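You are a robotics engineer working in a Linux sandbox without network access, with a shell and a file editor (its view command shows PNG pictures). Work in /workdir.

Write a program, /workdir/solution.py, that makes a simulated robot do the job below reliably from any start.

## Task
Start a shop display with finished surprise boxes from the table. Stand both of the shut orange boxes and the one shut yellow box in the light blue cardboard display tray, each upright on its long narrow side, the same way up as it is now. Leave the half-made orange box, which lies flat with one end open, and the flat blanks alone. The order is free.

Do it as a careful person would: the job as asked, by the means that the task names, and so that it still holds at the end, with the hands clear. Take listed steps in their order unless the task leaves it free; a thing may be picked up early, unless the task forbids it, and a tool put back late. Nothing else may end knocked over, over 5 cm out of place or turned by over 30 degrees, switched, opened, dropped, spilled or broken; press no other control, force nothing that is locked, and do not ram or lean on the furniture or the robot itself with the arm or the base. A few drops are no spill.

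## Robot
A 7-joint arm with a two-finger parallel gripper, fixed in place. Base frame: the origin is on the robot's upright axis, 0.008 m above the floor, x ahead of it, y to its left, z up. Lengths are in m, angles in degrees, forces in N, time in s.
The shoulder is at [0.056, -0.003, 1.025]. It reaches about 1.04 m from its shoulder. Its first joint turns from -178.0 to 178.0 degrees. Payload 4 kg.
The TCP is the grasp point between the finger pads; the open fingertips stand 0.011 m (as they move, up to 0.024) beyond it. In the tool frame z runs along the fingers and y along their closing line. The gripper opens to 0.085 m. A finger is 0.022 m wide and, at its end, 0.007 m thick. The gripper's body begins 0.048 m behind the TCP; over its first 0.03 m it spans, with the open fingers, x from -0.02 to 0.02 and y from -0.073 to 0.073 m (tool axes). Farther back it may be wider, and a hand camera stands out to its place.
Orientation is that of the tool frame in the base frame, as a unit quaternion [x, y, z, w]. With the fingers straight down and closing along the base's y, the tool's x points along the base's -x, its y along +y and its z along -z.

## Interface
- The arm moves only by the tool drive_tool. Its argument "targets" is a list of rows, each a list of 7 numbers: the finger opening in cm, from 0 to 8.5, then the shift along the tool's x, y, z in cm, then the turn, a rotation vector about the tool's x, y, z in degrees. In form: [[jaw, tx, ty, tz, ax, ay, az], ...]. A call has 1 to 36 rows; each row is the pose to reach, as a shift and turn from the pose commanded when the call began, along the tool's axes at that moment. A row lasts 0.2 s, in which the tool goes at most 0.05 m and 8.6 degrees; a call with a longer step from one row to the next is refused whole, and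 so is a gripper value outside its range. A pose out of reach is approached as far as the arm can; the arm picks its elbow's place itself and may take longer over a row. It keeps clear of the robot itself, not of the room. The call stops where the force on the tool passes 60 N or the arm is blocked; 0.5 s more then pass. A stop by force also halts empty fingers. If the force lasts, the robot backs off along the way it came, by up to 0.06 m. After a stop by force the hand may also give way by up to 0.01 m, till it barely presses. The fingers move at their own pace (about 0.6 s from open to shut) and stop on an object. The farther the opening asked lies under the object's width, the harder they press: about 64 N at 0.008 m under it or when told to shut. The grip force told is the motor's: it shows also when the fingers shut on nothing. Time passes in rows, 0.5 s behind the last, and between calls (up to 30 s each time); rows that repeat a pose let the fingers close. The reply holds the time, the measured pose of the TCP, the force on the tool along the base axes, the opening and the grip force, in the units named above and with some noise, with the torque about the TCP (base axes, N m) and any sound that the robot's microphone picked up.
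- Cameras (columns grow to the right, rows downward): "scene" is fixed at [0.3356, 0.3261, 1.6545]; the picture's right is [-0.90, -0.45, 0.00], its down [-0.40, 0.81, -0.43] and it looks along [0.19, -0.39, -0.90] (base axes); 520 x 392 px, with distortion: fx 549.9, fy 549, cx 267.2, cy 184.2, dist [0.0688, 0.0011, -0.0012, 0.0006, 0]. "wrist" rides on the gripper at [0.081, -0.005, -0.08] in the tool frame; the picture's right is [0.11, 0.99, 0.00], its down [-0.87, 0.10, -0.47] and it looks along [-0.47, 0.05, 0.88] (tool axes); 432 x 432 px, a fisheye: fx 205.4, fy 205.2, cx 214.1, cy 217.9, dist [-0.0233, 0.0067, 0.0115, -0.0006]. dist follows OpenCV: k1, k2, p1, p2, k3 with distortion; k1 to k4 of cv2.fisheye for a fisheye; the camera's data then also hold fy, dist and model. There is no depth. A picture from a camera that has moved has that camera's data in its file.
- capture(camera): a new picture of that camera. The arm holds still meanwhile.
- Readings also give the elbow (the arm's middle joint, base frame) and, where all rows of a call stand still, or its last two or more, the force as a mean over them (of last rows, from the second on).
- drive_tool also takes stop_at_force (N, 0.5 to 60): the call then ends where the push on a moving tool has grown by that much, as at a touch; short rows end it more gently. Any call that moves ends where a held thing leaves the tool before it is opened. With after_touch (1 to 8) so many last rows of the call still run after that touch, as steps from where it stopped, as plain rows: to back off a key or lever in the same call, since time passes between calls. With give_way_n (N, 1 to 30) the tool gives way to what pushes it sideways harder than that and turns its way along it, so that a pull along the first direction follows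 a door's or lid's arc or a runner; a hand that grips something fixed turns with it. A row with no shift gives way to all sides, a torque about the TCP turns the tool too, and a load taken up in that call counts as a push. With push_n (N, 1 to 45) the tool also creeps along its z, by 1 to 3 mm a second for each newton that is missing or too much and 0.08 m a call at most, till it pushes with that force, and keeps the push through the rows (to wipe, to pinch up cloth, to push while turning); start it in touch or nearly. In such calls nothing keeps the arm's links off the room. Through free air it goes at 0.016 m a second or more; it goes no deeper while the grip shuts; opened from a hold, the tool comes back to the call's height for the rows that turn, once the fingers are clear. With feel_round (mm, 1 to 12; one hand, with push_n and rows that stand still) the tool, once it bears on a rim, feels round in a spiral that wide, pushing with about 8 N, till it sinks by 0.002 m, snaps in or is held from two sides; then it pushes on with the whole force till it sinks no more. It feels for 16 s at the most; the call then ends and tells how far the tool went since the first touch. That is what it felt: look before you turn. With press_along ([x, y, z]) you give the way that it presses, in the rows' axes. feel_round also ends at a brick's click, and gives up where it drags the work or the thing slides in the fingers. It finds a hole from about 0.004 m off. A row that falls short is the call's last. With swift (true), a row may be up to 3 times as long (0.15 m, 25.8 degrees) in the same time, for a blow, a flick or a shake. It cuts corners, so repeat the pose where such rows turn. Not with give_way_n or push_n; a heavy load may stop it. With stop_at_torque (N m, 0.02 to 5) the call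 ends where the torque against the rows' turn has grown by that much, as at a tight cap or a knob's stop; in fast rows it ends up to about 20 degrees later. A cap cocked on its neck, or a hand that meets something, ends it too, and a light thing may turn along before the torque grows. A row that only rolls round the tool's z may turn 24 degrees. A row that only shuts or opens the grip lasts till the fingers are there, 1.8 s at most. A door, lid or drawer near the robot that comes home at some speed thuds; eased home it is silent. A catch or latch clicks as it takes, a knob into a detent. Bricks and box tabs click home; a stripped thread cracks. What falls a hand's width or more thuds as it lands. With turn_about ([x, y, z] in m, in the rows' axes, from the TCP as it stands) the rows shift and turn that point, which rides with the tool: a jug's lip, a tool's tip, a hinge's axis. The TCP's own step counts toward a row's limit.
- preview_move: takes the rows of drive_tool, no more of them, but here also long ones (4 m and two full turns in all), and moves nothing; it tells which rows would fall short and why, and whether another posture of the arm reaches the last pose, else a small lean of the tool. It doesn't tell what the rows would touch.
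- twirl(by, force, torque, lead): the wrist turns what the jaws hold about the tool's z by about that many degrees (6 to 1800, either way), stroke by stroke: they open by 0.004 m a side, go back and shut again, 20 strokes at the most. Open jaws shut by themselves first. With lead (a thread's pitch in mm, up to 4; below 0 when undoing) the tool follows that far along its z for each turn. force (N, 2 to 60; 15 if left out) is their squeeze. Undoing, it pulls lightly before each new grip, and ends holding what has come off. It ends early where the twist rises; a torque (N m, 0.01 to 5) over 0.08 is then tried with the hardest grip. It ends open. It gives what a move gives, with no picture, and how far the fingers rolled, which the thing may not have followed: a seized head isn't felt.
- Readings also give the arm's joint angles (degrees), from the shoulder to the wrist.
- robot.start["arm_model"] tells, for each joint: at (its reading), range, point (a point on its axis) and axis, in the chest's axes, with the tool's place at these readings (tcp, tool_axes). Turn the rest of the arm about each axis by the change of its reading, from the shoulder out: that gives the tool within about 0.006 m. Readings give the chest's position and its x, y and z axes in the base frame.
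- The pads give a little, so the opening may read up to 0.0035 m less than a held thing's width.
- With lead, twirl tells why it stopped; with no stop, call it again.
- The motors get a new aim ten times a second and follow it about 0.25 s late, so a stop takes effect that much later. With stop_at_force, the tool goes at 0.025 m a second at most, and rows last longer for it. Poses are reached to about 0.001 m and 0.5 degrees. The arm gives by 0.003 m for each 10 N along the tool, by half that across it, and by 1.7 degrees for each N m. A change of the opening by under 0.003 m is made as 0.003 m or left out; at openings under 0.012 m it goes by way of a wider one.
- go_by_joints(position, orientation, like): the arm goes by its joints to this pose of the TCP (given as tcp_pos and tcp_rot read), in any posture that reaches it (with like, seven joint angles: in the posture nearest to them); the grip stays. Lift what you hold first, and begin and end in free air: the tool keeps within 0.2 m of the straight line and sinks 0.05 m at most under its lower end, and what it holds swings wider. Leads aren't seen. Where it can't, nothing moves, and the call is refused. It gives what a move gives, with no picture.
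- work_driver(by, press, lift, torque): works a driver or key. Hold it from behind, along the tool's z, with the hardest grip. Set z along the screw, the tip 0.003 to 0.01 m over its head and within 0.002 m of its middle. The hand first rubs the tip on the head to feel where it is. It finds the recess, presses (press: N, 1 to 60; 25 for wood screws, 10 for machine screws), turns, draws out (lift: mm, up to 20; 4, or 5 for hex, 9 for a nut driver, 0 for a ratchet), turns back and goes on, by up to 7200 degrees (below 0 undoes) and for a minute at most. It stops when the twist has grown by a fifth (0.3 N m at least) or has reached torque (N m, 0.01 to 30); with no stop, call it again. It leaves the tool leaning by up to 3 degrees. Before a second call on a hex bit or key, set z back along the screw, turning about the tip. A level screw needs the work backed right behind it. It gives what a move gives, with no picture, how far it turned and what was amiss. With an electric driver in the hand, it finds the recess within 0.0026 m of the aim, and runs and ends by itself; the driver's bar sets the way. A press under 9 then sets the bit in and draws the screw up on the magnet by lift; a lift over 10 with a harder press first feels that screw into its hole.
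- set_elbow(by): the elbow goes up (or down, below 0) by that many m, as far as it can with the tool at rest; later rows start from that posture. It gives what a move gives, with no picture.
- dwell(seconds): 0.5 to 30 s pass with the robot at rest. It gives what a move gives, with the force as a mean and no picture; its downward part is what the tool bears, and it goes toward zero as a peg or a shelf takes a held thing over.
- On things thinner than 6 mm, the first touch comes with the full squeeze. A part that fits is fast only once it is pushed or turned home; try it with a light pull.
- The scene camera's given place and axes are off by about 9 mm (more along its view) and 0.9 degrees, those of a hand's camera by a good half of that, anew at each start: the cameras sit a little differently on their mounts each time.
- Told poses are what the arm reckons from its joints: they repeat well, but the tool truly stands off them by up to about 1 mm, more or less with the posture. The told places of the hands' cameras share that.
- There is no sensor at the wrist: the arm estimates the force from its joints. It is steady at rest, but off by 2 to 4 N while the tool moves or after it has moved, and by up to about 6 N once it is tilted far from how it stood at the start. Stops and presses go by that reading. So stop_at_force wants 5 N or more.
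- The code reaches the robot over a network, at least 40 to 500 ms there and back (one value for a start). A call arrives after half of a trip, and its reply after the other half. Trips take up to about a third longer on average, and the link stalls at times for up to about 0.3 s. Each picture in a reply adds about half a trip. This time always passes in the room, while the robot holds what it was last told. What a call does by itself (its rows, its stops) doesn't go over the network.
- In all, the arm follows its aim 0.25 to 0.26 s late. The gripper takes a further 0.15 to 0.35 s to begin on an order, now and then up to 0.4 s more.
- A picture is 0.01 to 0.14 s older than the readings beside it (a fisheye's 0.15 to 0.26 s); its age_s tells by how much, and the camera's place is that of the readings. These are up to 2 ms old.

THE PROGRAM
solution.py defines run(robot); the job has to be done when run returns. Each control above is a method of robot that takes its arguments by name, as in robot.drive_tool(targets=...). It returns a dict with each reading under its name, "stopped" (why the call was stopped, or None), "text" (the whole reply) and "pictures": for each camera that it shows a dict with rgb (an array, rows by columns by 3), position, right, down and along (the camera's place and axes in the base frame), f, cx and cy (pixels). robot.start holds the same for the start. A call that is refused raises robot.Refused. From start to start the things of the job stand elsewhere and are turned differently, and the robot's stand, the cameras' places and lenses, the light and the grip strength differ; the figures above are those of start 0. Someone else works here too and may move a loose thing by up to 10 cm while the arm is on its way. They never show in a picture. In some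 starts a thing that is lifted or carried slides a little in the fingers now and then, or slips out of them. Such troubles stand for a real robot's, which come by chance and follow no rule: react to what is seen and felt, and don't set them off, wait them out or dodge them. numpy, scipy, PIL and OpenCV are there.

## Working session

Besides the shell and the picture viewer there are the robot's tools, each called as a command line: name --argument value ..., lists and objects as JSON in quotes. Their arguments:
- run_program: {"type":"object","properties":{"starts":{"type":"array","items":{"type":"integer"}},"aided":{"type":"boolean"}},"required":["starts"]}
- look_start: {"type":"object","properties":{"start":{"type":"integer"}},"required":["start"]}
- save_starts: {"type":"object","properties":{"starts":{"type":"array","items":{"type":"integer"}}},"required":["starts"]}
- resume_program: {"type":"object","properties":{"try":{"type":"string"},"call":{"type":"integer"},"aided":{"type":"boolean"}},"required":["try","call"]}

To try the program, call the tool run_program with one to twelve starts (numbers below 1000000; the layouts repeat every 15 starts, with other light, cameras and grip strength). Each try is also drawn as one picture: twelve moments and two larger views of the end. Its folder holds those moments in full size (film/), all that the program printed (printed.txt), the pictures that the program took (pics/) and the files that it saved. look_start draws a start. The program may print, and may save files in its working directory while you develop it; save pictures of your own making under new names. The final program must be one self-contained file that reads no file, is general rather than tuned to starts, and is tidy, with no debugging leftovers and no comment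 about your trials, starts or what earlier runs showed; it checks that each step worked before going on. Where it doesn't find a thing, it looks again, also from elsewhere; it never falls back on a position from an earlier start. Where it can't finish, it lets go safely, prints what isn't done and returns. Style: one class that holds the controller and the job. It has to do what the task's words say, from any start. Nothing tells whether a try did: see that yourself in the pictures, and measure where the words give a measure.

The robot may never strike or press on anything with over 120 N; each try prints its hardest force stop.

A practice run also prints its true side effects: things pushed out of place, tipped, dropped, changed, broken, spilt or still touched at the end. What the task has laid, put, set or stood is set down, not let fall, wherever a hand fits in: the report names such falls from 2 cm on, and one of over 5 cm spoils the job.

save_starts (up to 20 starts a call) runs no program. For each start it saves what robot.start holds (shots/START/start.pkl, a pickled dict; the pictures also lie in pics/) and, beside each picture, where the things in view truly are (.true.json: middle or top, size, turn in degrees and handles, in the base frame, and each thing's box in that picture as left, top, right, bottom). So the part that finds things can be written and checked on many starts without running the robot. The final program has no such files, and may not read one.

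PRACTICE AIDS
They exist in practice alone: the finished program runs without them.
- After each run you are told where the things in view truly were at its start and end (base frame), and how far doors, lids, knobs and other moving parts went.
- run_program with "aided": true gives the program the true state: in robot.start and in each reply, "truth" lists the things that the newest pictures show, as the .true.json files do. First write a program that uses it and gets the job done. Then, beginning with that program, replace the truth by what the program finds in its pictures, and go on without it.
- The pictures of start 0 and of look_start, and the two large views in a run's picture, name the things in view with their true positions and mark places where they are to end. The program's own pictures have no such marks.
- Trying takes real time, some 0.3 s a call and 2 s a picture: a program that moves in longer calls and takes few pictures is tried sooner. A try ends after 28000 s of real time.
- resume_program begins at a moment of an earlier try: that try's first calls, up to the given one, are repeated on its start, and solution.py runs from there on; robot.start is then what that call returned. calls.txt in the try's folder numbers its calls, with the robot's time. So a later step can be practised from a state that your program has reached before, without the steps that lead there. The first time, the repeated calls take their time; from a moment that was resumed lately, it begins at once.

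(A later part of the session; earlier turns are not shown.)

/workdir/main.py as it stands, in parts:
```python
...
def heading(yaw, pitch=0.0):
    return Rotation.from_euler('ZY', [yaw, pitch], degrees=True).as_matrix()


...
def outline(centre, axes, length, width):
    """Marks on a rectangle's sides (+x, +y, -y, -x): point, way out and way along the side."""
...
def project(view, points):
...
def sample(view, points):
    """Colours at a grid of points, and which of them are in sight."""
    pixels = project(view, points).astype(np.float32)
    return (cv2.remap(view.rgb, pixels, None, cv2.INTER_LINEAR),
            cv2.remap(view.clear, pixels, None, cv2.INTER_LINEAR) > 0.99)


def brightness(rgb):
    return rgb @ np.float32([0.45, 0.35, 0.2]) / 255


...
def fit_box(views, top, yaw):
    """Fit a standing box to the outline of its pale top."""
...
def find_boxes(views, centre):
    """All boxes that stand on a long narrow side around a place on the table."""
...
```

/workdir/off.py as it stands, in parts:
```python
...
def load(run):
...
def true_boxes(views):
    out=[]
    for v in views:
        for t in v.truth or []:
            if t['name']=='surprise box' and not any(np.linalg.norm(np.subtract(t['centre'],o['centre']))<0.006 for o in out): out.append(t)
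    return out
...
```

```bash
cd /workdir && grep '##' runs/032_start37/trace.txt | cut -c1-600; grep -v PREVIEW runs/032_start37/trace.txt | tail -70 | cut -c1-220
```

```text
## survey (True, 0.7516, ([0.6625, 0.0211, 0.7516], 2.2, 0.1342), [([0.5685, 0.1987, 0.8153], -0.9, [0.82, 1.0, 1.0, 1.0]), ([0.5737, 0.1431, 0.8151], 160.3, [0.97, 1.0, 1.0, 1.0]), ([0.5255, -0.0139, 0.8167], 92.1, [0.9, 1.0, 1.0, 1.0])], set())
## pick (True, [-0.0004, -0.0, 0.0088], [0.0, -0.0, -0.0], [-0.0, -0.0, 0.0], 0.034, (0,))
## scan (None, 0.7516, ([0.6631, 0.0213, 0.7516], 2.4, 0.1342), [([0.5686, 0.199, 0.815], -0.8, [0.74, 1.0, 1.0, 1.0]), ([0.5254, -0.014, 0.8154], 92.1, [0.79, 1.0, 1.0, 1.0]), ([0.6639, -0.0161, 0.8164], 1.5, [1.0, 1.0, 0.9, 1.0])], {-1})
## pick (False, [-0.0004, -0.0, 0.0088], [0.0, -0.0, -0.0], [-0.0, -0.0, 0.0], 0.034, (0,))
## scan (None, 0.7516, ([0.6632, 0.0214, 0.7516], 2.4, 0.1342), [([0.5686, 0.1991, 0.8149], -0.7, [0.95, 1.0, 1.0, 1.0]), ([0.5254, -0.0145, 0.8152], 92.3, [0.71, 1.0, 1.0, 1.0]), ([0.6639, -0.016, 0.8166], 1.4, [1.0, 1.0, 0.98, 1.0])], {-1})
## pick (False, [-0.0004, -0.0, 0.0088], [0.0, -0.0, -0.0], [-0.0, -0.0, 0.0], 0.034, (0,))
## scan (None, 0.7516, ([0.6631, 0.0214, 0.7516], 2.3, 0.1342), [([0.5685, 0.1992, 0.8148], -0.8, [0.97, 1.0, 1.0, 1.0]), ([0.5252, -0.0143, 0.8149], 92.2, [0.54, 1.0, 1.0, 1.0]), ([0.6637, -0.016, 0.8163], 1.6, [1.0, 1.0, 0.92, 1.0])], {-1})
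## pick (True, [0.0009, -0.0, 0.0096], [-0.0, -0.0, -0.0], [-0.0, 0.0, 0.0], 0.034, (0,))
## scan (None, 0.7516, ([0.6622, 0.0196, 0.7516], 2.6, 0.1342), [([0.5685, 0.1991, 0.8152], -0.8, [0.69, 1.0, 1.0, 1.0]), ([0.5254, -0.0142, 0.8153], 92.2, [0.62, 1.0, 1.0, 1.0]), ([0.6602, 0.0564, 0.8167], 2.3, [1.0, 1.0, 1.0, 1.0])], {1})
## pick (False, [0.0009, -0.0, 0.0096], [-0.0, 0.0, 0.0], [0.0, 0.0, 0.0], 0.034, (0,))
## scan (None, 0.7516, ([0.6627, 0.0196, 0.7516], 2.5, 0.1342), [([0.5686, 0.199, 0.815], -0.9, [0.92, 1.0, 1.0, 1.0]), ([0.5253, -0.0143, 0.815], 92.3, [0.69, 1.0, 1.0, 1.0]), ([0.6603, 0.0565, 0.8163], 2.4, [1.0, 1.0, 1.0, 1.0])], {1})
## pick (True, [-0.0002, -0.0, 0.0092], [-0.0, 0.0, 0.0], [0.0, 0.0, 0.0], 0.034, (0,))
## scan (None, 0.7516, ([0.6618, 0.0194, 0.7516], 2.6, 0.1342), [([0.5255, -0.0137, 0.8158], 92.2, [0.85, 1.0, 1.0, 1.0]), ([0.6597, 0.0563, 0.8169], 2.3, [1.0, 1.0, 1.0, 1.0]), ([0.6631, -0.0184, 0.8168], 2.3, [1.0, 1.0, 0.98, 1.0])], {1, -1})
## pick (False, [-0.0002, -0.0, 0.0092], [0.0, -0.0, -0.0], [-0.0, -0.0, 0.0], 0.034, (0,))
## scan (None, 0.7516, ([0.6623, 0.0195, 0.7516], 2.7, 0.1342), [([0.5253, -0.0136, 0.8151], 92.2, [0.61, 1.0, 1.0, 1.0]), ([0.66, 0.0564, 0.8163], 2.5, [1.0, 1.0, 1.0, 1.0]), ([0.6634, -0.0185, 0.8163], 2.3, [1.0, 1.0, 1.0, 1.0])], {1, -1})
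## pick (False, [-0.0002, -0.0, 0.0092], [0.0, -0.0, -0.0], [-0.0, -0.0, 0.0], 0.034, (0,))
## scan (None, 0.7516, ([0.6624, 0.0198, 0.7516], 2.8, 0.1342), [([0.5254, -0.0134, 0.8154], 92.2, [0.64, 1.0, 1.0, 1.0]), ([0.6599, 0.0565, 0.8168], 2.3, [1.0, 1.0, 1.0, 1.0]), ([0.6632, -0.0183, 0.8168], 2.3, [1.0, 1.0, 1.0, 1.0])], {1, -1})
## pick (False, [-0.0002, -0.0, 0.0092], [0.0, -0.0, -0.0], [-0.0, -0.0, 0.0], 0.034, (0,))
## scan (None, 0.7516, ([0.6624, 0.0196, 0.7516], 2.9, 0.1342), [([0.7539, 0.3487, 0.8144], 14.6, [1.0, 0.5, 1.0, 0.75]), ([0.6598, 0.0564, 0.8168], 2.3, [1.0, 1.0, 1.0, 1.0]), ([0.6633, -0.0182, 0.8167], 2.3, [1.0, 1.0, 1.0, 1.0])], {1, -1})
## pick (False, [-0.0002, -0.0, 0.0092], [-0.0, -0.0, -0.0], [-0.0, 0.0, 0.0], 0.034, (0,))
## scan (None, 0.7516, ([0.6627, 0.0197, 0.7516], 2.6, 0.1342), [([0.5263, -0.0136, 0.8169], 92.3, [0.92, 1.0, 1.0, 1.0]), ([0.6635, -0.0185, 0.8164], 2.3, [1.0, 1.0, 0.96, 1.0]), ([0.6599, 0.0564, 0.8165], 2.2, [1.0, 1.0, 1.0, 1.0])], {1, -1})
## pick (False, [-0.0002, -0.0, 0.0092], [0.0, -0.0, -0.0], [-0.0, -0.0, 0.0], 0.034, (0,))
## scan (None, 0.7516, ([0.6622, 0.0199, 0.7516], 2.8, 0.1342), [([0.5253, -0.0136, 0.8152], 92.1, [0.64, 1.0, 1.0, 1.0]), ([0.6599, 0.0564, 0.8164], 2.4, [1.0, 1.0, 1.0, 1.0]), ([0.6632, -0.0184, 0.8166], 2.3, [1.0, 1.0, 1.0, 1.0])], {1, -1})
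## pick (False, [-0.0002, -0.0, 0.0092], [0.0, -0.0, -0.0], [-0.0, -0.0, 0.0], 0.034, (0,))
## scan (None, 0.7516, ([0.6624, 0.0197, 0.7516], 2.8, 0.1342), [([0.5254, -0.0135, 0.8149], 92.2, [0.67, 1.0, 1.0, 1.0]), ([0.66, 0.0564, 0.8164], 2.4, [1.0, 1.0, 1.0, 1.0]), ([0.6634, -0.0184, 0.8165], 2.4, [1.0, 1.0, 1.0, 1.0])], {1, -1})
## pick (False, [-0.0002, -0.0, 0.0092], [0.0, -0.0, -0.0], [-0.0, -0.0, 0.0], 0.034, (0,))
## scan (None, 0.7516, ([0.6623, 0.0196, 0.7516], 2.8, 0.1342), [([0.5254, -0.0134, 0.8153], 92.2, [0.58, 1.0, 1.0, 1.0]), ([0.6598, 0.0564, 0.8169], 2.4, [1.0, 1.0, 1.0, 1.0]), ([0.6632, -0.0183, 0.8169], 2.2, [1.0, 1.0, 1.0, 1.0])], {1, -1})
## pick (False, [-0.0002, -0.0, 0.0092], [0.0, -0.0, -0.0], [-0.0, -0.0, 0.0], 0.034, (0,))
## scan (None, 0.7516, ([0.6623, 0.0199, 0.7516], 2.6, 0.1342), [([0.5251, -0.0133, 0.8147], 92.2, [0.72, 1.0, 1.0, 1.0]), ([0.66, 0.0566, 0.8163], 2.4, [1.0, 1.0, 1.0, 1.0]), ([0.6634, -0.0183, 0.8163], 2.5, [1.0, 1.0, 1.0, 1.0])], {1, -1})
## pick (False, [-0.0002, -0.0, 0.0092], [0.0, -0.0, -0.0], [-0.0, -0.0, 0.0], 0.034, (0,))
## scan (None, 0.7516, ([0.6623, 0.0198, 0.7516], 2.8, 0.1342), [([0.5254, -0.0133, 0.8152], 92.2, [0.69, 1.0, 1.0, 1.0]), ([0.6598, 0.0564, 0.8168], 2.5, [1.0, 1.0, 1.0, 1.0]), ([0.663, -0.0182, 0.8169], 2.3, [1.0, 1.0, 1.0, 1.0])], {1, -1})
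309 scan/look_down_on/look 341.2 [0.5906, -0.0394, 0.9418] [-21.1, -0.1] [1.5, 0.6, 1.1] 0.0851 0.1 q [-27, -44, 142] dev [1.0, 0.8, 1.0] [-0.1, -0.3, 0.3] 
## scan (None, 0.7516, ([0.6624, 0.0196, 0.7516], 2.9, 0.1342), [([0.7539, 0.3487, 0.8144], 14.6, [1.0, 0.5, 1.0, 0.75]), ([0.6598, 0.0564, 0.8168], 2.3, [1.0, 1.0, 1.0, 1.0]), ([0.6633, -0.0182, 0.8167], 2.3, [1.0, 1.0,
## pick (False, [-0.0002, -0.0, 0.0092], [-0.0, -0.0, -0.0], [-0.0, 0.0, 0.0], 0.034, (0,))
315 scan/look_down_on/move 344.0 [0.6867, -0.0586, 0.9408] [-22.8, 0.3] [0.0, 0.0, 0.3] 0.0851 0.0 q [-19, -40, 148] dev [0.9, 0.2, 0.8] [0.0, 0.0, 0.3] 
316 scan/look_down_on/look 345.2 [0.6863, -0.0585, 0.9411] [-22.8, -0.0] [0.2, -0.5, 0.0] 0.0851 0.0 q [-19, -40, 147] dev [0.5, 0.3, 1.1] [-0.2, -0.3, 0.3] 
319 scan/look_down_on/move 346.7 [0.6914, 0.0533, 0.9421] [-13.8, 0.1] [-0.4, 0.4, 1.1] 0.0851 0.0 q [-8, -40, 147] dev [0.9, 0.5, 1.3] [-0.2, -0.2, 0.1] 
320 scan/look_down_on/look 347.8 [0.6914, 0.0533, 0.9421] [-13.8, 0.2] [-0.5, 0.5, 1.2] 0.0851 0.0 q [-9, -40, 147] dev [0.9, 0.5, 1.3] [-0.0, -0.1, 0.1] 
327 scan/look_down_on/move 350.3 [0.6871, 0.2923, 0.9415] [4.8, -0.2] [0.2, 0.3, 1.0] 0.0851 0.1 q [21, -38, 154] dev [0.1, 1.2, 1.1] [-0.2, -0.3, 0.1] 
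328 scan/look_down_on/look 351.5 [0.6873, 0.2918, 0.942] [4.7, -0.3] [0.3, 0.3, 1.1] 0.0851 0.0 q [21, -38, 154] dev [0.3, 0.7, 1.6] [-0.1, -0.4, -0.0] 
## scan (None, 0.7516, ([0.6627, 0.0197, 0.7516], 2.6, 0.1342), [([0.5263, -0.0136, 0.8169], 92.3, [0.92, 1.0, 1.0, 1.0]), ([0.6635, -0.0185, 0.8164], 2.3, [1.0, 1.0, 0.96, 1.0]), ([0.6599, 0.0564, 0.8165], 2.2, [1.0, 1.
331 pick/travel/move 356.2 [0.5265, -0.0136, 0.9062] [-87.6, 0.2] [0.1, -0.4, 1.5] 0.0339 0.1 q [-20, -28, 79] dev [0.7, 0.7, 0.3] [0.0, -0.4, 0.1] 
332 new/pick/move 357.6 [0.5267, -0.0139, 0.8539] [-87.9, 0.0] [1.0, 0.5, 1.7] 0.0336 0.1 q [-18, -25, 77] dev [1.5, 0.4, 0.4] [0.0, -0.3, -0.1] 
333 new/pick/look 358.7 [0.5266, -0.014, 0.8544] [-87.7, 0.0] [0.8, 0.4, 1.7] 0.0339 0.0 q [-18, -26, 77] dev [1.4, 0.3, 0.9] [0.0, -0.3, 0.1] 
## pick (False, [-0.0002, -0.0, 0.0092], [0.0, -0.0, -0.0], [-0.0, -0.0, 0.0], 0.034, (0,))
335 let_go/rise/move 360.0 [0.5269, -0.0138, 0.9117] [-87.8, 0.0] [-0.7, 0.1, -0.3] 0.0339 0.0 q [-20, -28, 79] dev [1.4, 0.5, 1.0] [0.0, -0.3, -0.0] 
337 scan/look_down_on/move 362.4 [0.6871, -0.0571, 0.9412] [-22.3, 0.2] [1.0, -1.0, 1.2] 0.0851 0.1 q [-19, -39, 148] dev [1.2, 0.7, 1.3] [0.2, -0.1, 0.5] 
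338 scan/look_down_on/look 363.5 [0.6868, -0.0572, 0.941] [-22.5, 0.2] [0.9, -0.9, 1.1] 0.0851 0.0 q [-19, -39, 148] dev [0.9, 0.6, 1.1] [0.2, -0.1, 0.3] 
341 scan/look_down_on/move 365.0 [0.6914, 0.053, 0.9412] [-14.1, -0.0] [0.7, -0.9, 1.8] 0.0851 0.0 q [-8, -39, 146] dev [1.0, 0.3, 1.1] [-0.2, -0.0, -0.2] 
342 scan/look_down_on/look 366.2 [0.6909, 0.0536, 0.9411] [-14.1, -0.0] [0.6, -0.5, 1.6] 0.0851 0.0 q [-8, -39, 146] dev [0.5, 0.9, 1.0] [-0.0, -0.1, -0.2] 
345 scan/look_down_on/move 367.7 [0.5914, -0.04, 0.9414] [-21.2, -0.4] [0.8, -0.7, 1.6] 0.0851 0.0 q [-28, -44, 142] dev [0.1, 0.6, 0.7] [0.2, -0.6, 0.0] 
346 scan/look_down_on/look 368.9 [0.5918, -0.0397, 0.9414] [-21.1, -0.2] [1.1, -0.6, 1.3] 0.0851 0.0 q [-27, -44, 142] dev [0.5, 0.9, 0.7] [0.0, -0.3, 0.1] 
## scan (None, 0.7516, ([0.6622, 0.0199, 0.7516], 2.8, 0.1342), [([0.5253, -0.0136, 0.8152], 92.1, [0.64, 1.0, 1.0, 1.0]), ([0.6599, 0.0564, 0.8164], 2.4, [1.0, 1.0, 1.0, 1.0]), ([0.6632, -0.0184, 0.8166], 2.3, [1.0, 1.0
349 pick/travel/move 372.8 [0.5262, -0.0136, 0.906] [-87.7, 0.2] [1.1, -1.5, 0.6] 0.0346 0.1 q [-20, -27, 79] dev [1.6, 0.7, 1.2] [0.2, -0.3, 0.3] 
350 new/pick/move 374.1 [0.524, -0.0136, 0.8512] [-87.7, -0.2] [1.1, -0.2, 2.3] 0.0346 0.0 q [-18, -25, 77] dev [0.6, 0.8, 0.1] [-0.0, -0.2, 0.4] 
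351 new/pick/look 375.3 [0.5243, -0.0138, 0.8519] [-87.7, -0.2] [1.1, -0.3, 2.2] 0.0346 0.0 q [-18, -25, 77] dev [0.9, 0.6, 0.8] [-0.0, -0.2, 0.4] 
## pick (False, [-0.0002, -0.0, 0.0092], [0.0, -0.0, -0.0], [-0.0, -0.0, 0.0], 0.034, (0,))
353 let_go/rise/move 376.5 [0.525, -0.0141, 0.9122] [-87.7, -0.2] [0.9, 0.2, -0.1] 0.0346 0.1 q [-20, -27, 79] dev [1.4, 0.3, 1.4] [-0.1, -0.3, 0.4] 
355 scan/look_down_on/move 378.9 [0.6862, -0.0578, 0.9404] [-22.8, 0.2] [1.2, 0.1, 1.0] 0.0851 0.1 q [-19, -39, 148] dev [1.0, 0.9, 1.1] [0.4, -0.3, 0.3] 
356 scan/look_down_on/look 380.1 [0.6859, -0.0581, 0.9407] [-23.0, -0.0] [1.0, 0.0, 0.9] 0.0851 0.2 q [-19, -39, 148] dev [0.7, 0.6, 1.4] [0.3, -0.5, 0.2] 
359 scan/look_down_on/move 381.7 [0.6907, 0.0544, 0.941] [-13.7, 0.3] [1.9, 0.0, 0.5] 0.0851 0.1 q [-8, -39, 147] dev [0.7, 1.6, 1.3] [0.1, -0.1, 0.1] 
360 scan/look_down_on/look 382.9 [0.691, 0.0539, 0.9408] [-13.8, 0.3] [1.8, -0.1, 0.4] 0.0851 0.0 q [-8, -39, 147] dev [1.0, 1.1, 1.1] [0.1, -0.1, 0.0] 
363 scan/look_down_on/move 384.5 [0.5897, -0.0393, 0.9414] [-21.5, -0.2] [1.2, 0.7, 1.2] 0.0851 0.1 q [-26, -41, 142] dev [0.3, 1.0, 0.6] [0.0, -0.3, 0.0] 
364 scan/look_down_on/look 385.7 [0.59, -0.0391, 0.9414] [-21.5, -0.1] [1.1, 0.7, 1.4] 0.0851 0.0 q [-26, -41, 142] dev [0.6, 1.2, 0.6] [0.1, -0.2, 0.0] 
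## scan (None, 0.7516, ([0.6624, 0.0197, 0.7516], 2.8, 0.1342), [([0.5254, -0.0135, 0.8149], 92.2, [0.67, 1.0, 1.0, 1.0]), ([0.66, 0.0564, 0.8164], 2.4, [1.0, 1.0, 1.0, 1.0]), ([0.6634, -0.0184, 0.8165], 2.4, [1.0, 1.0, 
367 pick/travel/move 389.4 [0.5255, -0.014, 0.9049] [-87.5, 0.0] [1.9, -0.6, 1.3] 0.0346 0.1 q [-19, -27, 80] dev [0.8, 0.6, 0.3] [0.1, -0.2, 0.3] 
368 new/pick/move 390.8 [0.5256, -0.0134, 0.8518] [-88.1, 0.0] [0.4, -0.7, 1.3] 0.0346 0.1 q [-18, -25, 77] dev [1.3, 0.8, 0.2] [0.1, -0.1, 0.0] 
369 new/pick/look 391.9 [0.5257, -0.0137, 0.8521] [-88.1, 0.0] [0.4, -0.4, 1.3] 0.0346 0.0 q [-18, -25, 77] dev [1.4, 0.5, 0.5] [0.1, -0.1, 0.0] 
## pick (False, [-0.0002, -0.0, 0.0092], [0.0, -0.0, -0.0], [-0.0, -0.0, 0.0], 0.034, (0,))
371 let_go/rise/move 393.2 [0.5249, -0.0135, 0.9124] [-88.1, -0.0] [1.0, -0.3, 0.4] 0.0346 0.0 q [-19, -27, 79] dev [0.5, 0.6, 1.3] [0.1, -0.4, 0.0] 
373 scan/look_down_on/move 395.8 [0.6879, -0.0567, 0.9401] [-22.6, 0.1] [1.2, -0.5, 1.0] 0.0851 0.0 q [-18, -38, 148] dev [1.3, 1.3, 0.8] [0.2, -0.3, 0.2] 
374 scan/look_down_on/look 396.9 [0.6879, -0.057, 0.9405] [-22.8, 0.0] [1.2, -0.5, 1.1] 0.0851 0.1 q [-18, -38, 148] dev [1.3, 1.0, 1.2] [0.2, -0.4, -0.0] 
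377 scan/look_down_on/move 398.5 [0.6903, 0.0526, 0.9417] [-13.6, -0.2] [0.7, -0.5, 0.0] 0.0851 0.0 q [-8, -39, 147] dev [1.3, 0.4, 1.6] [-0.3, -0.5, 0.0] 
378 scan/look_down_on/look 399.6 [0.6901, 0.053, 0.9415] [-13.6, -0.0] [0.9, -0.2, 0.2] 0.0851 0.1 q [-8, -39, 147] dev [1.1, 0.8, 1.4] [-0.2, -0.4, 0.0] 
381 scan/look_down_on/move 401.1 [0.5903, -0.0393, 0.9419] [-21.4, 0.1] [2.6, -0.2, 1.9] 0.0851 0.1 q [-26, -41, 143] dev [0.9, 0.5, 1.4] [0.2, -0.4, 0.1] 
382 scan/look_down_on/look 402.3 [0.5904, -0.0395, 0.9414] [-21.4, 0.2] [2.2, 0.2, 1.6] 0.0851 0.0 q [-26, -41, 143] dev [1.0, 0.3, 0.9] [-0.0, -0.2, 0.1] 
## scan (None, 0.7516, ([0.6623, 0.0196, 0.7516], 2.8, 0.1342), [([0.5254, -0.0134, 0.8153], 92.2, [0.58, 1.0, 1.0, 1.0]), ([0.6598, 0.0564, 0.8169], 2.4, [1.0, 1.0, 1.0, 1.0]), ([0.6632, -0.0183, 0.8169], 2.2, [1.0, 1.0
385 pick/travel/move 406.1 [0.5258, -0.0132, 0.9058] [-87.7, 0.1] [2.8, -0.3, 0.5] 0.0336 0.2 q [-18, -25, 80] dev [1.5, 0.5, 1.2] [0.1, -0.2, 0.1] 
386 new/pick/move 407.4 [0.5247, -0.0133, 0.8511] [-87.7, 0.2] [0.1, 0.2, 1.7] 0.0336 0.1 q [-17, -23, 78] dev [1.0, 0.7, -0.1] [0.2, -0.2, 0.2] 
387 new/pick/look 408.6 [0.5252, -0.0136, 0.852] [-87.7, 0.1] [0.2, 0.3, 1.6] 0.0336 0.1 q [-17, -23, 78] dev [1.5, 0.4, 0.8] [0.1, -0.3, 0.2] 
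## pick (False, [-0.0002, -0.0, 0.0092], [0.0, -0.0, -0.0], [-0.0, -0.0, 0.0], 0.034, (0,))
389 let_go/rise/move 409.9 [0.5256, -0.0134, 0.9116] [-87.7, 0.1] [1.6, 0.1, 0.6] 0.0336 0.2 q [-18, -25, 81] dev [1.6, 0.4, 0.8] [0.1, -0.4, 0.2] 
391 scan/look_down_on/move 413.1 [0.6862, -0.0575, 0.9416] [-22.8, 0.4] [1.2, 0.7, 0.9] 0.0851 0.1 q [-18, -37, 149] dev [0.9, 1.0, 1.8] [0.1, 0.1, 0.2] 
392 scan/look_down_on/look 414.3 [0.6862, -0.0575, 0.9414] [-22.8, 0.4] [1.1, 0.6, 0.9] 0.0851 0.0 q [-18, -37, 149] dev [0.9, 1.0, 1.6] [0.1, 0.1, 0.2] 
395 scan/look_down_on/move 415.9 [0.6914, 0.0528, 0.9414] [-13.6, -0.0] [2.3, -0.5, 1.5] 0.0851 0.1 q [-8, -38, 148] dev [1.5, 0.7, 1.7] [0.0, 0.1, 0.3] 
396 scan/look_down_on/look 417.1 [0.6914, 0.0524, 0.9417] [-13.6, -0.1] [2.3, -0.4, 1.4] 0.0851 0.1 q [-8, -38, 148] dev [1.5, 0.3, 2.0] [0.1, -0.0, 0.3] 
399 scan/look_down_on/move 419.4 [0.5898, -0.038, 0.9403] [-21.6, -0.2] [0.8, -0.6, 0.6] 0.0851 0.1 q [-26, -41, 142] dev [1.2, 0.9, 0.4] [0.1, -0.3, 0.2] 
400 scan/look_down_on/look 420.5 [0.5898, -0.038, 0.9405] [-21.6, -0.2] [0.6, -0.8, 0.8] 0.0851 0.1 q [-26, -41, 142] dev [1.2, 0.9, 0.6] [0.1, -0.3, 0.2] 
## scan (None, 0.7516, ([0.6623, 0.0199, 0.7516], 2.6, 0.1342), [([0.5251, -0.0133, 0.8147], 92.2, [0.72, 1.0, 1.0, 1.0]), ([0.66, 0.0566, 0.8163], 2.4, [1.0, 1.0, 1.0, 1.0]), ([0.6634, -0.0183, 0.8163], 2.5, [1.0, 1.0, 
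403 pick/travel/move 424.3 [0.5259, -0.0133, 0.905] [-87.7, -0.3] [1.8, -0.8, 0.3] 0.0346 0.1 q [-18, -24, 80] dev [2.1, 0.8, 0.6] [-0.3, -0.3, 0.2] 
404 new/pick/move 425.6 [0.5248, -0.0125, 0.8513] [-87.6, 0.3] [1.3, -0.1, 1.6] 0.0346 0.1 q [-17, -23, 79] dev [2.0, 1.3, 0.2] [0.1, -0.1, 0.4] 
405 new/pick/look 426.8 [0.525, -0.0126, 0.8518] [-87.6, 0.3] [1.3, 0.0, 1.5] 0.0346 0.0 q [-17, -23, 79] dev [2.2, 1.2, 0.7] [0.1, -0.1, 0.4] 
## pick (False, [-0.0002, -0.0, 0.0092], [0.0, -0.0, -0.0], [-0.0, -0.0, 0.0], 0.034, (0,))
407 let_go/rise/move 428.1 [0.5247, -0.013, 0.9116] [-87.7, 0.3] [0.3, -0.6, 0.8] 0.0346 0.1 q [-18, -25, 81] dev [1.8, 0.8, 0.7] [0.1, 0.0, 0.2] 
409 scan/look_down_on/move 430.5 [0.6864, -0.0575, 0.9419] [-22.8, 0.0] [0.5, -1.3, 1.6] 0.0851 0.1 q [-18, -37, 148] dev [1.6, 1.1, 0.8] [0.2, 0.0, 0.2] 
410 scan/look_down_on/look 431.6 [0.6862, -0.0578, 0.9422] [-23.1, -0.1] [0.7, -0.6, 0.9] 0.0851 0.0 q [-18, -37, 148] dev [1.4, 0.8, 1.1] [0.2, -0.1, -0.1] 
413 scan/look_down_on/move 433.1 [0.6901, 0.0531, 0.9411] [-13.6, -0.1] [0.9, -1.1, 0.6] 0.0851 0.1 q [-8, -37, 147] dev [1.3, 0.4, 0.9] [-0.3, -0.0, -0.0] 
414 scan/look_down_on/look 434.3 [0.69, 0.0536, 0.9414] [-13.6, -0.0] [0.8, -0.9, 0.5] 0.0851 0.0 q [-8, -38, 147] dev [1.2, 0.9, 1.2] [-0.2, -0.0, -0.0] 
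417 scan/look_down_on/move 436.0 [0.5908, -0.0396, 0.9411] [-21.4, -0.3] [1.2, 0.0, 1.3] 0.0851 0.1 q [-26, -40, 144] dev [1.6, 0.3, 0.9] [0.1, -0.4, -0.0] 
418 scan/look_down_on/look 437.2 [0.5911, -0.0391, 0.9406] [-21.3, -0.2] [1.3, -0.1, 1.1] 0.0851 0.0 q [-26, -40, 144] dev [1.9, 0.8, 0.4] [0.1, -0.3, 0.1] 
## scan (None, 0.7516, ([0.6623, 0.0198, 0.7516], 2.8, 0.1342), [([0.5254, -0.0133, 0.8152], 92.2, [0.69, 1.0, 1.0, 1.0]), ([0.6598, 0.0564, 0.8168], 2.5, [1.0, 1.0, 1.0, 1.0]), ([0.663, -0.0182, 0.8169], 2.3, [1.0, 1.0,
```

View /workdir/runs/032_start37/film.png

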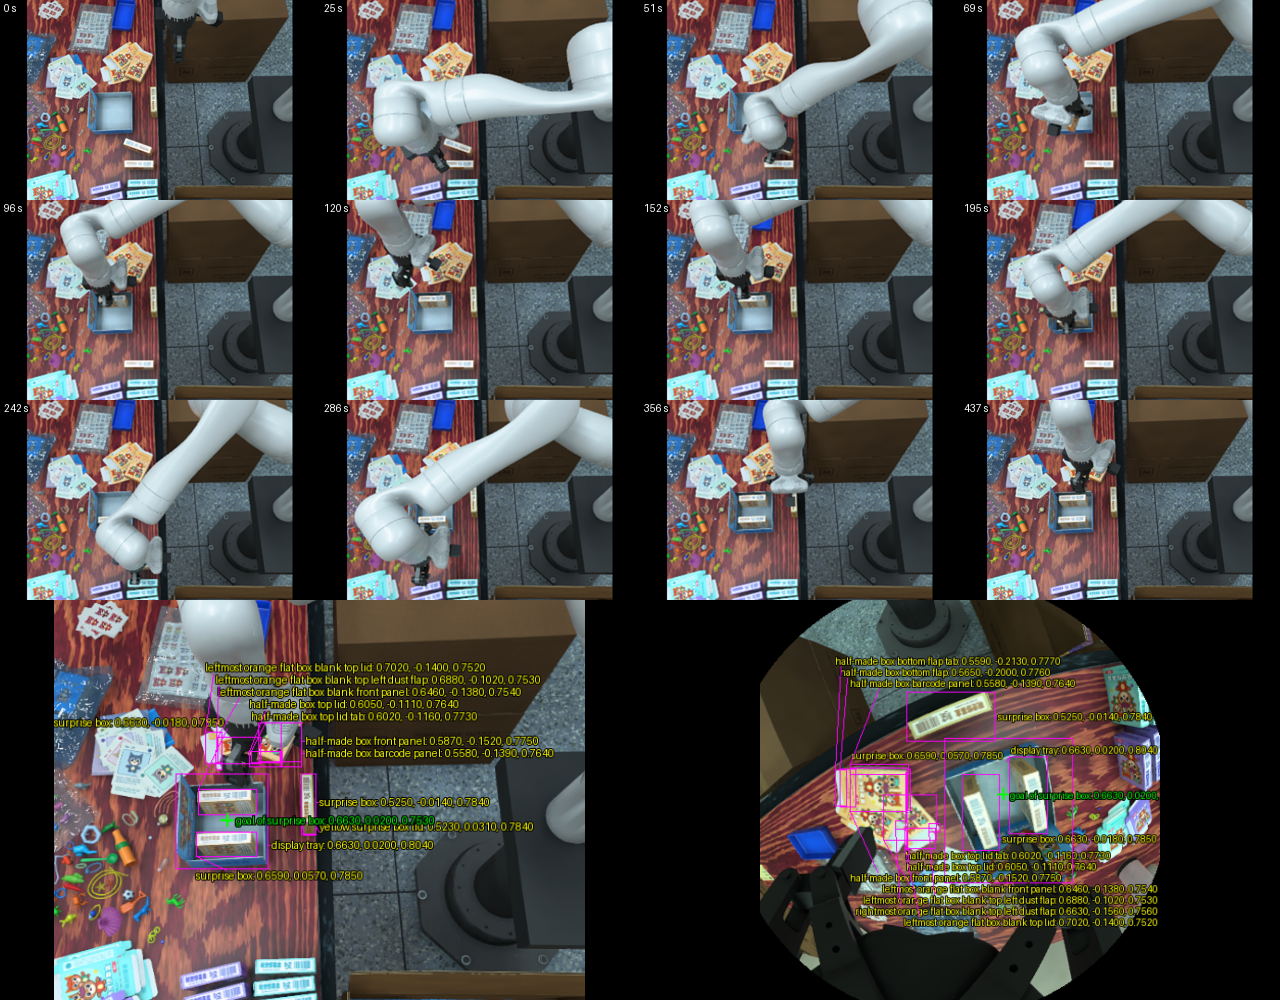

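```bash
cd /workdir && cat off.py && cat warm.py | head -40
```

```text
"""offline helpers for logs"""
import pickle, numpy as np, cv2
from scipy.spatial.transform import Rotation
import main as M
def load(run):
    L=pickle.load(open(f'runs/{run}/log.pkl','rb'))
    mount,table=L[0]['cal']
    V=[]
    for e in L[1:]:
        if 'wrist' not in e['pictures']: continue
        v=M.make_view(e['pictures']['wrist']); st=e['st']
        v.tcp=np.array(st['tcp_pos']); v.tool=Rotation.from_quat(st['tcp_rot']).as_matrix(); v.opening=st['opening']
        v.held=st['gripper_force']>0.8
        M.mount_on_hand(v,mount); v.tag=e['tag']; v.n=e['n']; v.truth=e['truth']; V.append(v)
        if v.held and v.truth:
            b=min((t for t in v.truth if t['name']=='surprise box'),key=lambda t:np.linalg.norm(t['centre']-v.tcp))
            M.mask_box(v,np.add(b['centre'],(0,0,0.032)),b['yaw']+90)
    return V,table,L
def true_boxes(views):
    out=[]
    for v in views:
        for t in v.truth or []:
            if t['name']=='surprise box' and not any(np.linalg.norm(np.subtract(t['centre'],o['centre']))<0.006 for o in out): out.append(t)
    return out
def true_tray(views):
    for v in views:
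        for t in v.truth or []:
            if t['name']=='display tray': return t
def rgb_mosaic(views,grid):
    return np.uint8(np.dstack([M.mosaic(views,grid,lambda c:c[...,k])[0] for k in (2,1,0)]))
import sys,glob,pickle
from off import *
from multiprocessing import Pool
def one(r):
    V,table,L=load(r[5:])
    S=V[:6]
    tr=true_tray(S)
    c=np.r_[tr['top'][:2],table]
    out=[]
    groups=[S]; cur=[]
    for v in V[6:]:
        if 'scan' in v.tag: cur.append(v)
        elif cur: groups.append(cur); cur=[]
    if cur: groups.append(cur)
    for gi,G in enumerate(groups[:5]):
      T=true_boxes(G); B=M.find_boxes(G,c)
      for b in B:
        t=min(T,key=lambda t:np.linalg.norm(b.top[:2]-t['centre'][:2]))
        if b.sure: out.append((r[5:],gi,round(float(b.warmth),2),b.top.round(3).tolist(),round(float(np.linalg.norm(b.top[:2]-t['centre'][:2])),4),round(float(np.linalg.norm(b.top[:2]-c[:2])),3)))
    return out,(r[5:],np.mean([v.cast for v in V],0).round(2),np.std([v.cast for v in V],0).round(3))
R=sorted(sum([glob.glob(f'runs/{a}*') for a in sys.argv[1:]],[]))
with Pool(2) as p: X=p.map(one,R)
D=sum([x[0] for x in X],[])
print('cast sd max',max(x[1][2].max() for x in X))
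print(np.histogram([d[2] for d in D],np.arange(0,1.01,0.1))[0])
for d in D:
    if 0.25<d[2]<0.8: print(d)
import collections
C=collections.Counter((d[0],d[1]) for d in D if d[2]>0.55)
print({k:C[k] for k in {(d[0],d[1]) for d in D} if C[k]!=3})
```

```bash
cd /workdir && cat > t30.py <<'E'
from off import *
V,table,L=load('032_start37')
P=[v for v in V if 'pick' in v.tag]
ims=[]
for v in P:
    T=true_boxes([v]); t=min(T,key=lambda t:np.linalg.norm(t['centre']-v.tcp))
    top=np.add(t['centre'],(0,0,0.0315)); yaw=t['yaw']+90
    b=M.fit_box([v],top,yaw)
    print(v.n,v.tcp,b.top.round(4),round(b.yaw,1),b.support.round(2),b.sure, np.round(top,4))
    if v.n in (334,370):
        im=cv2.resize(np.uint8(v.rgb[...,::-1]*(0.6+0.4*v.clear[...,None])),None,fx=2,fy=2)
        for p in M.project(v,M.outline(b.top,M.heading(b.yaw),M.LENGTH,M.THICK)[...,0,:].reshape(-1,3)): cv2.circle(im,tuple(np.int32(2*p)),1,(0,0,255),-1)
        ims.append(im[100:800,100:764])
cv2.imwrite('pics/a.png',np.hstack(ims))
E
python3 t30.py
```

```text
30 [0.5736 0.1437 0.8522] [0.5734 0.1433 0.8155] 160.2 [1. 1. 1. 1.] True [0.574  0.143  0.8155]
91 [ 0.4951 -0.0076  0.8519] [ 0.5251 -0.0148  0.8155] 92.4 [0.67  nan 1.    nan] False [ 0.525  -0.014   0.8155]
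113 [ 0.5255 -0.0136  0.8515] [ 0.525  -0.0143  0.8155] 92.2 [0.25 1.   1.   1.  ] False [ 0.525  -0.014   0.8155]
135 [ 0.6641 -0.0159  0.854 ] [ 0.6638 -0.0155  0.8165] 1.4 [1.   0.88 1.   1.  ] True [ 0.663  -0.015   0.8165]
193 [0.6078 0.1541 0.8533] [0.5682 0.1991 0.8155] -1.0 [0.88 1.   1.   1.  ] True [0.567  0.199  0.8155]
215 [0.5681 0.1991 0.8524] [0.5681 0.1991 0.8155] -0.9 [1. 1. 1. 1.] True [0.567  0.199  0.8155]
261 [ 0.5251 -0.0132  0.8523] [ 0.5252 -0.0144  0.8155] 92.3 [0.42 1.   1.   1.  ] False [ 0.525  -0.014   0.8155]
279 [ 0.5252 -0.0134  0.8521] [ 0.525  -0.0146  0.8155] 92.1 [0.42 1.   1.   1.  ] False [ 0.525  -0.014   0.8155]
297 [ 0.5255 -0.0133  0.8523] [ 0.5251 -0.0142  0.8155] 92.1 [0.33 1.   1.   1.  ] False [ 0.525  -0.014   0.8155]
334 [ 0.5266 -0.014   0.8544] [ 0.5251 -0.0148  0.8155] 92.2 [0.42 1.   1.   1.  ] False [ 0.525  -0.014   0.8155]
352 [ 0.5243 -0.0138  0.8519] [ 0.5252 -0.0147  0.8155] 92.1 [0.33 1.   1.   1.  ] False [ 0.525  -0.014   0.8155]
370 [ 0.5257 -0.0137  0.8521] [ 0.5253 -0.0147  0.8155] 92.2 [0.42 1.   1.   1.  ] False [ 0.525  -0.014   0.8155]
388 [ 0.5252 -0.0136  0.852 ] [ 0.5252 -0.0142  0.8155] 92.2 [0.33 1.   1.   1.  ] False [ 0.525  -0.014   0.8155]
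406 [ 0.525  -0.0126  0.8518] [ 0.525  -0.0142  0.8155] 92.3 [0.42 1.   1.   1.  ] False [ 0.525  -0.014   0.8155]
```

View /workdir/pics/a.png

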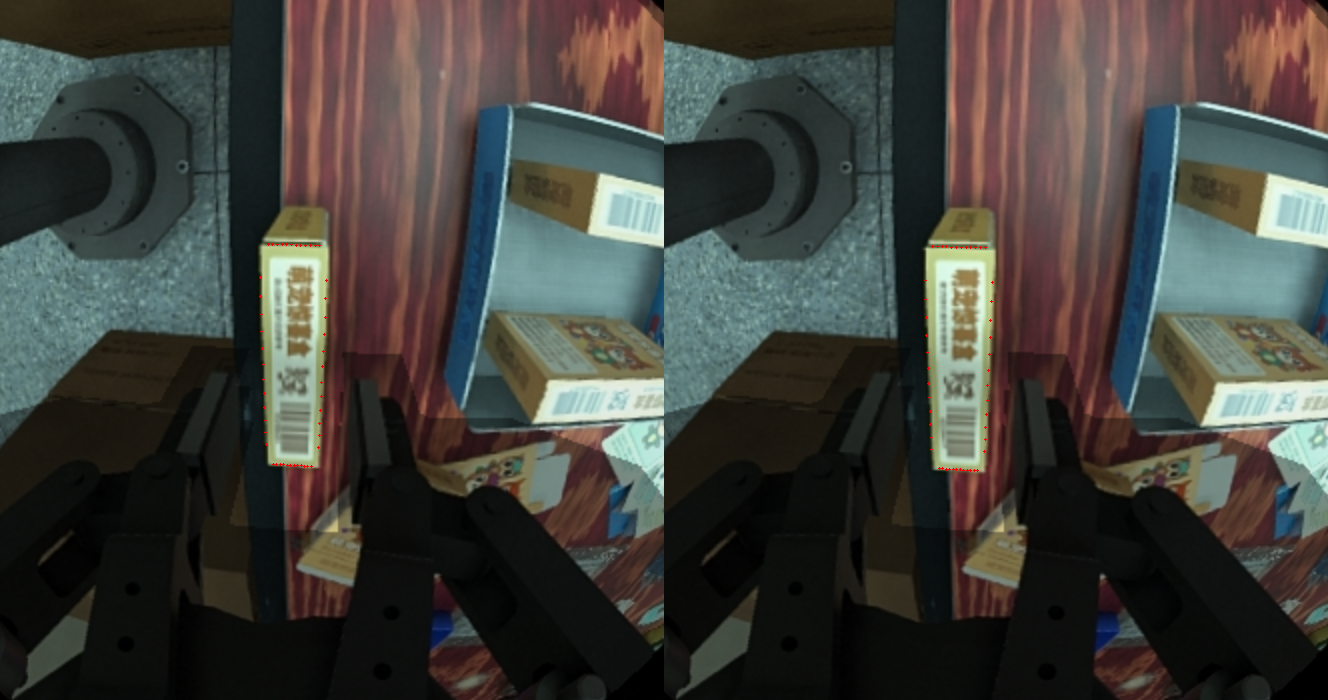

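```bash
cd /workdir && ls runs | tr '\n' ' '; echo; ls runs/*/log.pkl | wc -l; nproc; cat > t31.py <<'E'
from off import *
V,table,L=load('032_start37')
G=[v for v in V if 299<v.n<311]
print([v.n for v in G])
B=M.find_boxes(G,np.r_[0.6624,0.0196,table])
for b in B: print(b.top.round(4),round(b.yaw,1),b.support.round(2),b.sure,round(b.warmth,2))
ims=[]
for v in G:
    im=cv2.resize(np.uint8(v.rgb[...,::-1]*(0.6+0.4*v.clear[...,None])),None,fx=1.3,fy=1.3)
    for b in B:
        for p in M.project(v,M.outline(b.top,M.heading(b.yaw),M.LENGTH,M.THICK)[...,0,:].reshape(-1,3)): cv2.circle(im,tuple(np.int32(1.3*p)),1,(0,0,255) if b.sure else (255,0,255),-1)
    ims.append(im)
cv2.imwrite('pics/a.png',np.hstack(ims))
v=[v for v in V if v.n==370][0]
b=M.fit_box([v],np.array([0.5253,-0.0147,0.8155]),92.2)
m=M.outline(b.top,M.heading(b.yaw),M.LENGTH,M.THICK)[0]
steps=np.arange(-0.004,0.0041,0.0005)
np.set_printoptions(linewidth=200)
print((100*M.brightness(M.sample(v,m[:,0][:,None]+steps[:,None]*m[:,1][:,None])[0])).astype(int))
E
python3 t31.py
```

```text
002_start0 003_start0 003_start10 004_start1 004_start2 004_start3 004_start4 004_start5 004_start6 004_start7 004_start8 005_start10 005_start11 005_start12 005_start13 005_start14 005_start15 005_start19 005_start9 007_start12 008_start16 008_start17 008_start18 008_start2 008_start20 008_start21 008_start22 008_start23 008_start24 008_start25 008_start26 008_start7 009_start23 010_start23 011_start23 012_start23 013_start23 014_start23 015_start23 016_start2 016_start23 016_start27 016_start28 016_start29 016_start30 016_start31 016_start32 016_start33 016_start7 017_start32 018_start2 018_start27 018_start34 018_start35 018_start36 018_start37 018_start38 018_start39 018_start40 018_start41 018_start42 018_start43 019_start39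 020_start2 021_start34 022_start28 023_start23 024_start2 025_start2 026_start39 026_start42 027_start35 027_start36 027_start37 027_start38 028_start36 029_start36 030_start36 031_start37 032_start37 
60
2
[302, 306, 310]
[ 0.5254 -0.0133  0.815 ] 92.2 [0.67 1.   1.   1.  ] True 1.0
[ 0.6633 -0.0182  0.8167] 2.3 [1. 1. 1. 1.] True 0.94
[0.6598 0.0564 0.8168] 2.3 [1. 1. 1. 1.] True 0.92
[0.6563 0.2956 0.8159] 13.6 [1. 1. 1. 1.] True 0.0
[0.6644 0.2665 0.8156] 12.0 [0.92 1.   1.   1.  ] True 0.19
[0.8283 0.1827 0.8165] 30.8 [1.   0.23 0.33 0.5 ] False 0.52
[0.754  0.3487 0.8144] 14.6 [1.   0.5  1.   0.83] True 1.0
[0.6493 0.3223 0.8167] 11.7 [0.67 1.   1.   1.  ] True 0.0
[[75 74 74 74 75 76 78 69 47 35 49 68 55 41 41 42 43]
 [85 79 75 75 75 76 78 68 46 35 48 73 55 40 40 41 42]
 [85 79 75 74 75 76 78 68 48 33 44 77 53 41 41 42 42]
 [85 78 74 74 75 76 78 69 48 30 41 79 50 40 41 42 42]
 [84 78 75 74 75 75 77 70 49 33 45 84 59 46 41 41 41]
 [84 78 74 74 74 75 77 71 49 34 47 82 58 46 41 41 41]
 [84 77 74 74 74 74 76 71 47 35 51 80 55 45 41 41 42]
 [84 76 73 73 73 74 76 76 49 35 50 73 54 44 41 41 41]
 [84 76 73 72 72 73 75 75 45 35 51 71 52 43 41 41 41]
 [83 76 73 72 72 73 74 75 43 35 55 73 58 43 40 39 40]
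 [81 74 72 72 72 73 74 74 39 35 55 71 59 42 39 40 41]
 [71 71 71 71 72 73 73 72 35 35 58 71 60 41 39 35 28]]
```

View /workdir/pics/a.png

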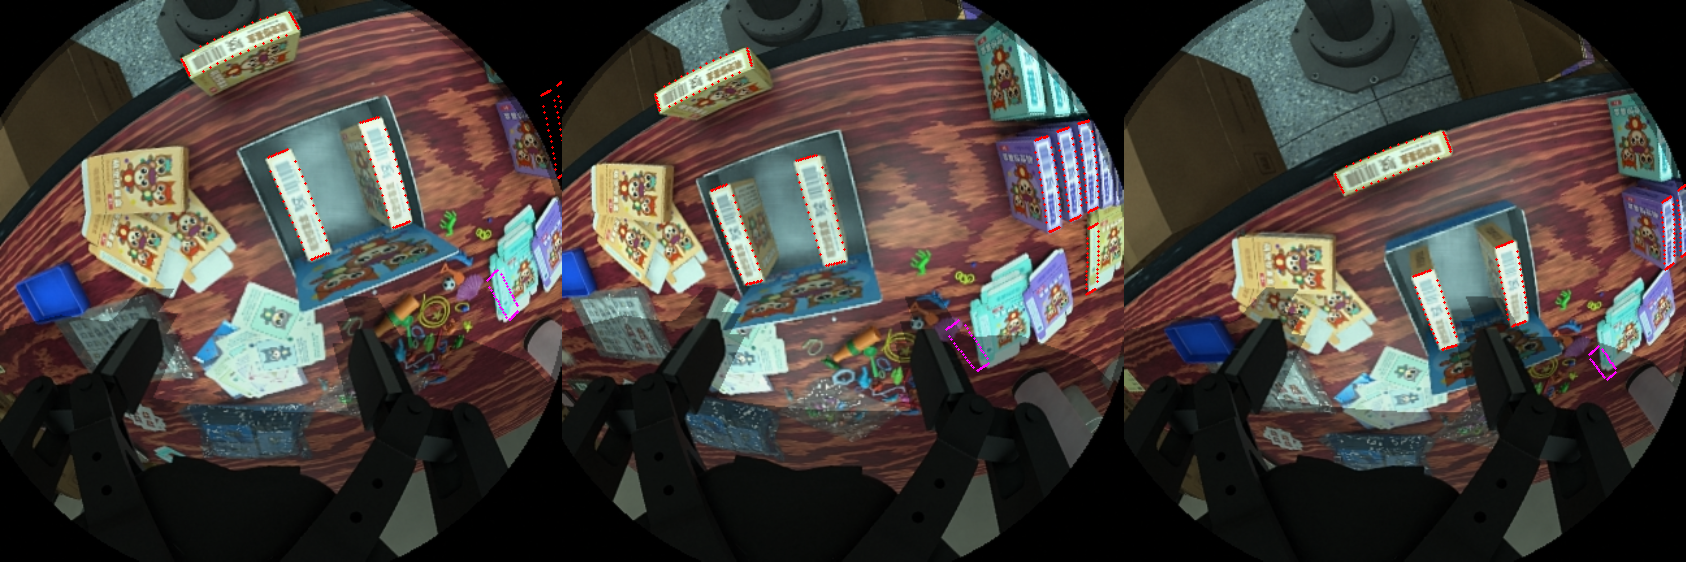

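```bash
cd /workdir && cat > t32.py <<'E'
from off import *
V,table,L=load('032_start37')
v=[v for v in V if v.n==329][0]
cv2.imwrite('pics/a.png',cv2.resize(np.uint8(v.rgb[...,::-1]),None,fx=2.2,fy=2.2))
print([(t['name'],t.get('centre')) for t in v.truth if 'flap' not in t['name'] and 'panel' not in t['name']])
E
python3 t32.py
```

```text
[('surprise box', [0.659, 0.057, 0.785]), ('display tray', None), ('surprise box', [0.663, -0.018, 0.785]), ('surprise box', [0.525, -0.014, 0.784]), ('surprise box', [0.656, 0.297, 0.784]), ('surprise box', [0.664, 0.267, 0.784]), ('surprise box', [0.648, 0.324, 0.784]), ('surprise box', [0.646, 0.349, 0.784]), ('fifth-from-left green surprise box lid', [0.6, 0.287, 0.784]), ('surprise box', [0.645, 0.374, 0.784]), ('fourth-from-left green surprise box lid', [0.596, 0.313, 0.784]), ('rightmost green surprise box lid', [0.599, 0.256, 0.784]), ('third-from-left green surprise box lid', [0.595, 0.337, 0.784]), ('second-from-left green surprise box lid', [0.596, 0.361, 0.784]), ('surprise box', [0.644, 0.398, 0.784])]
```

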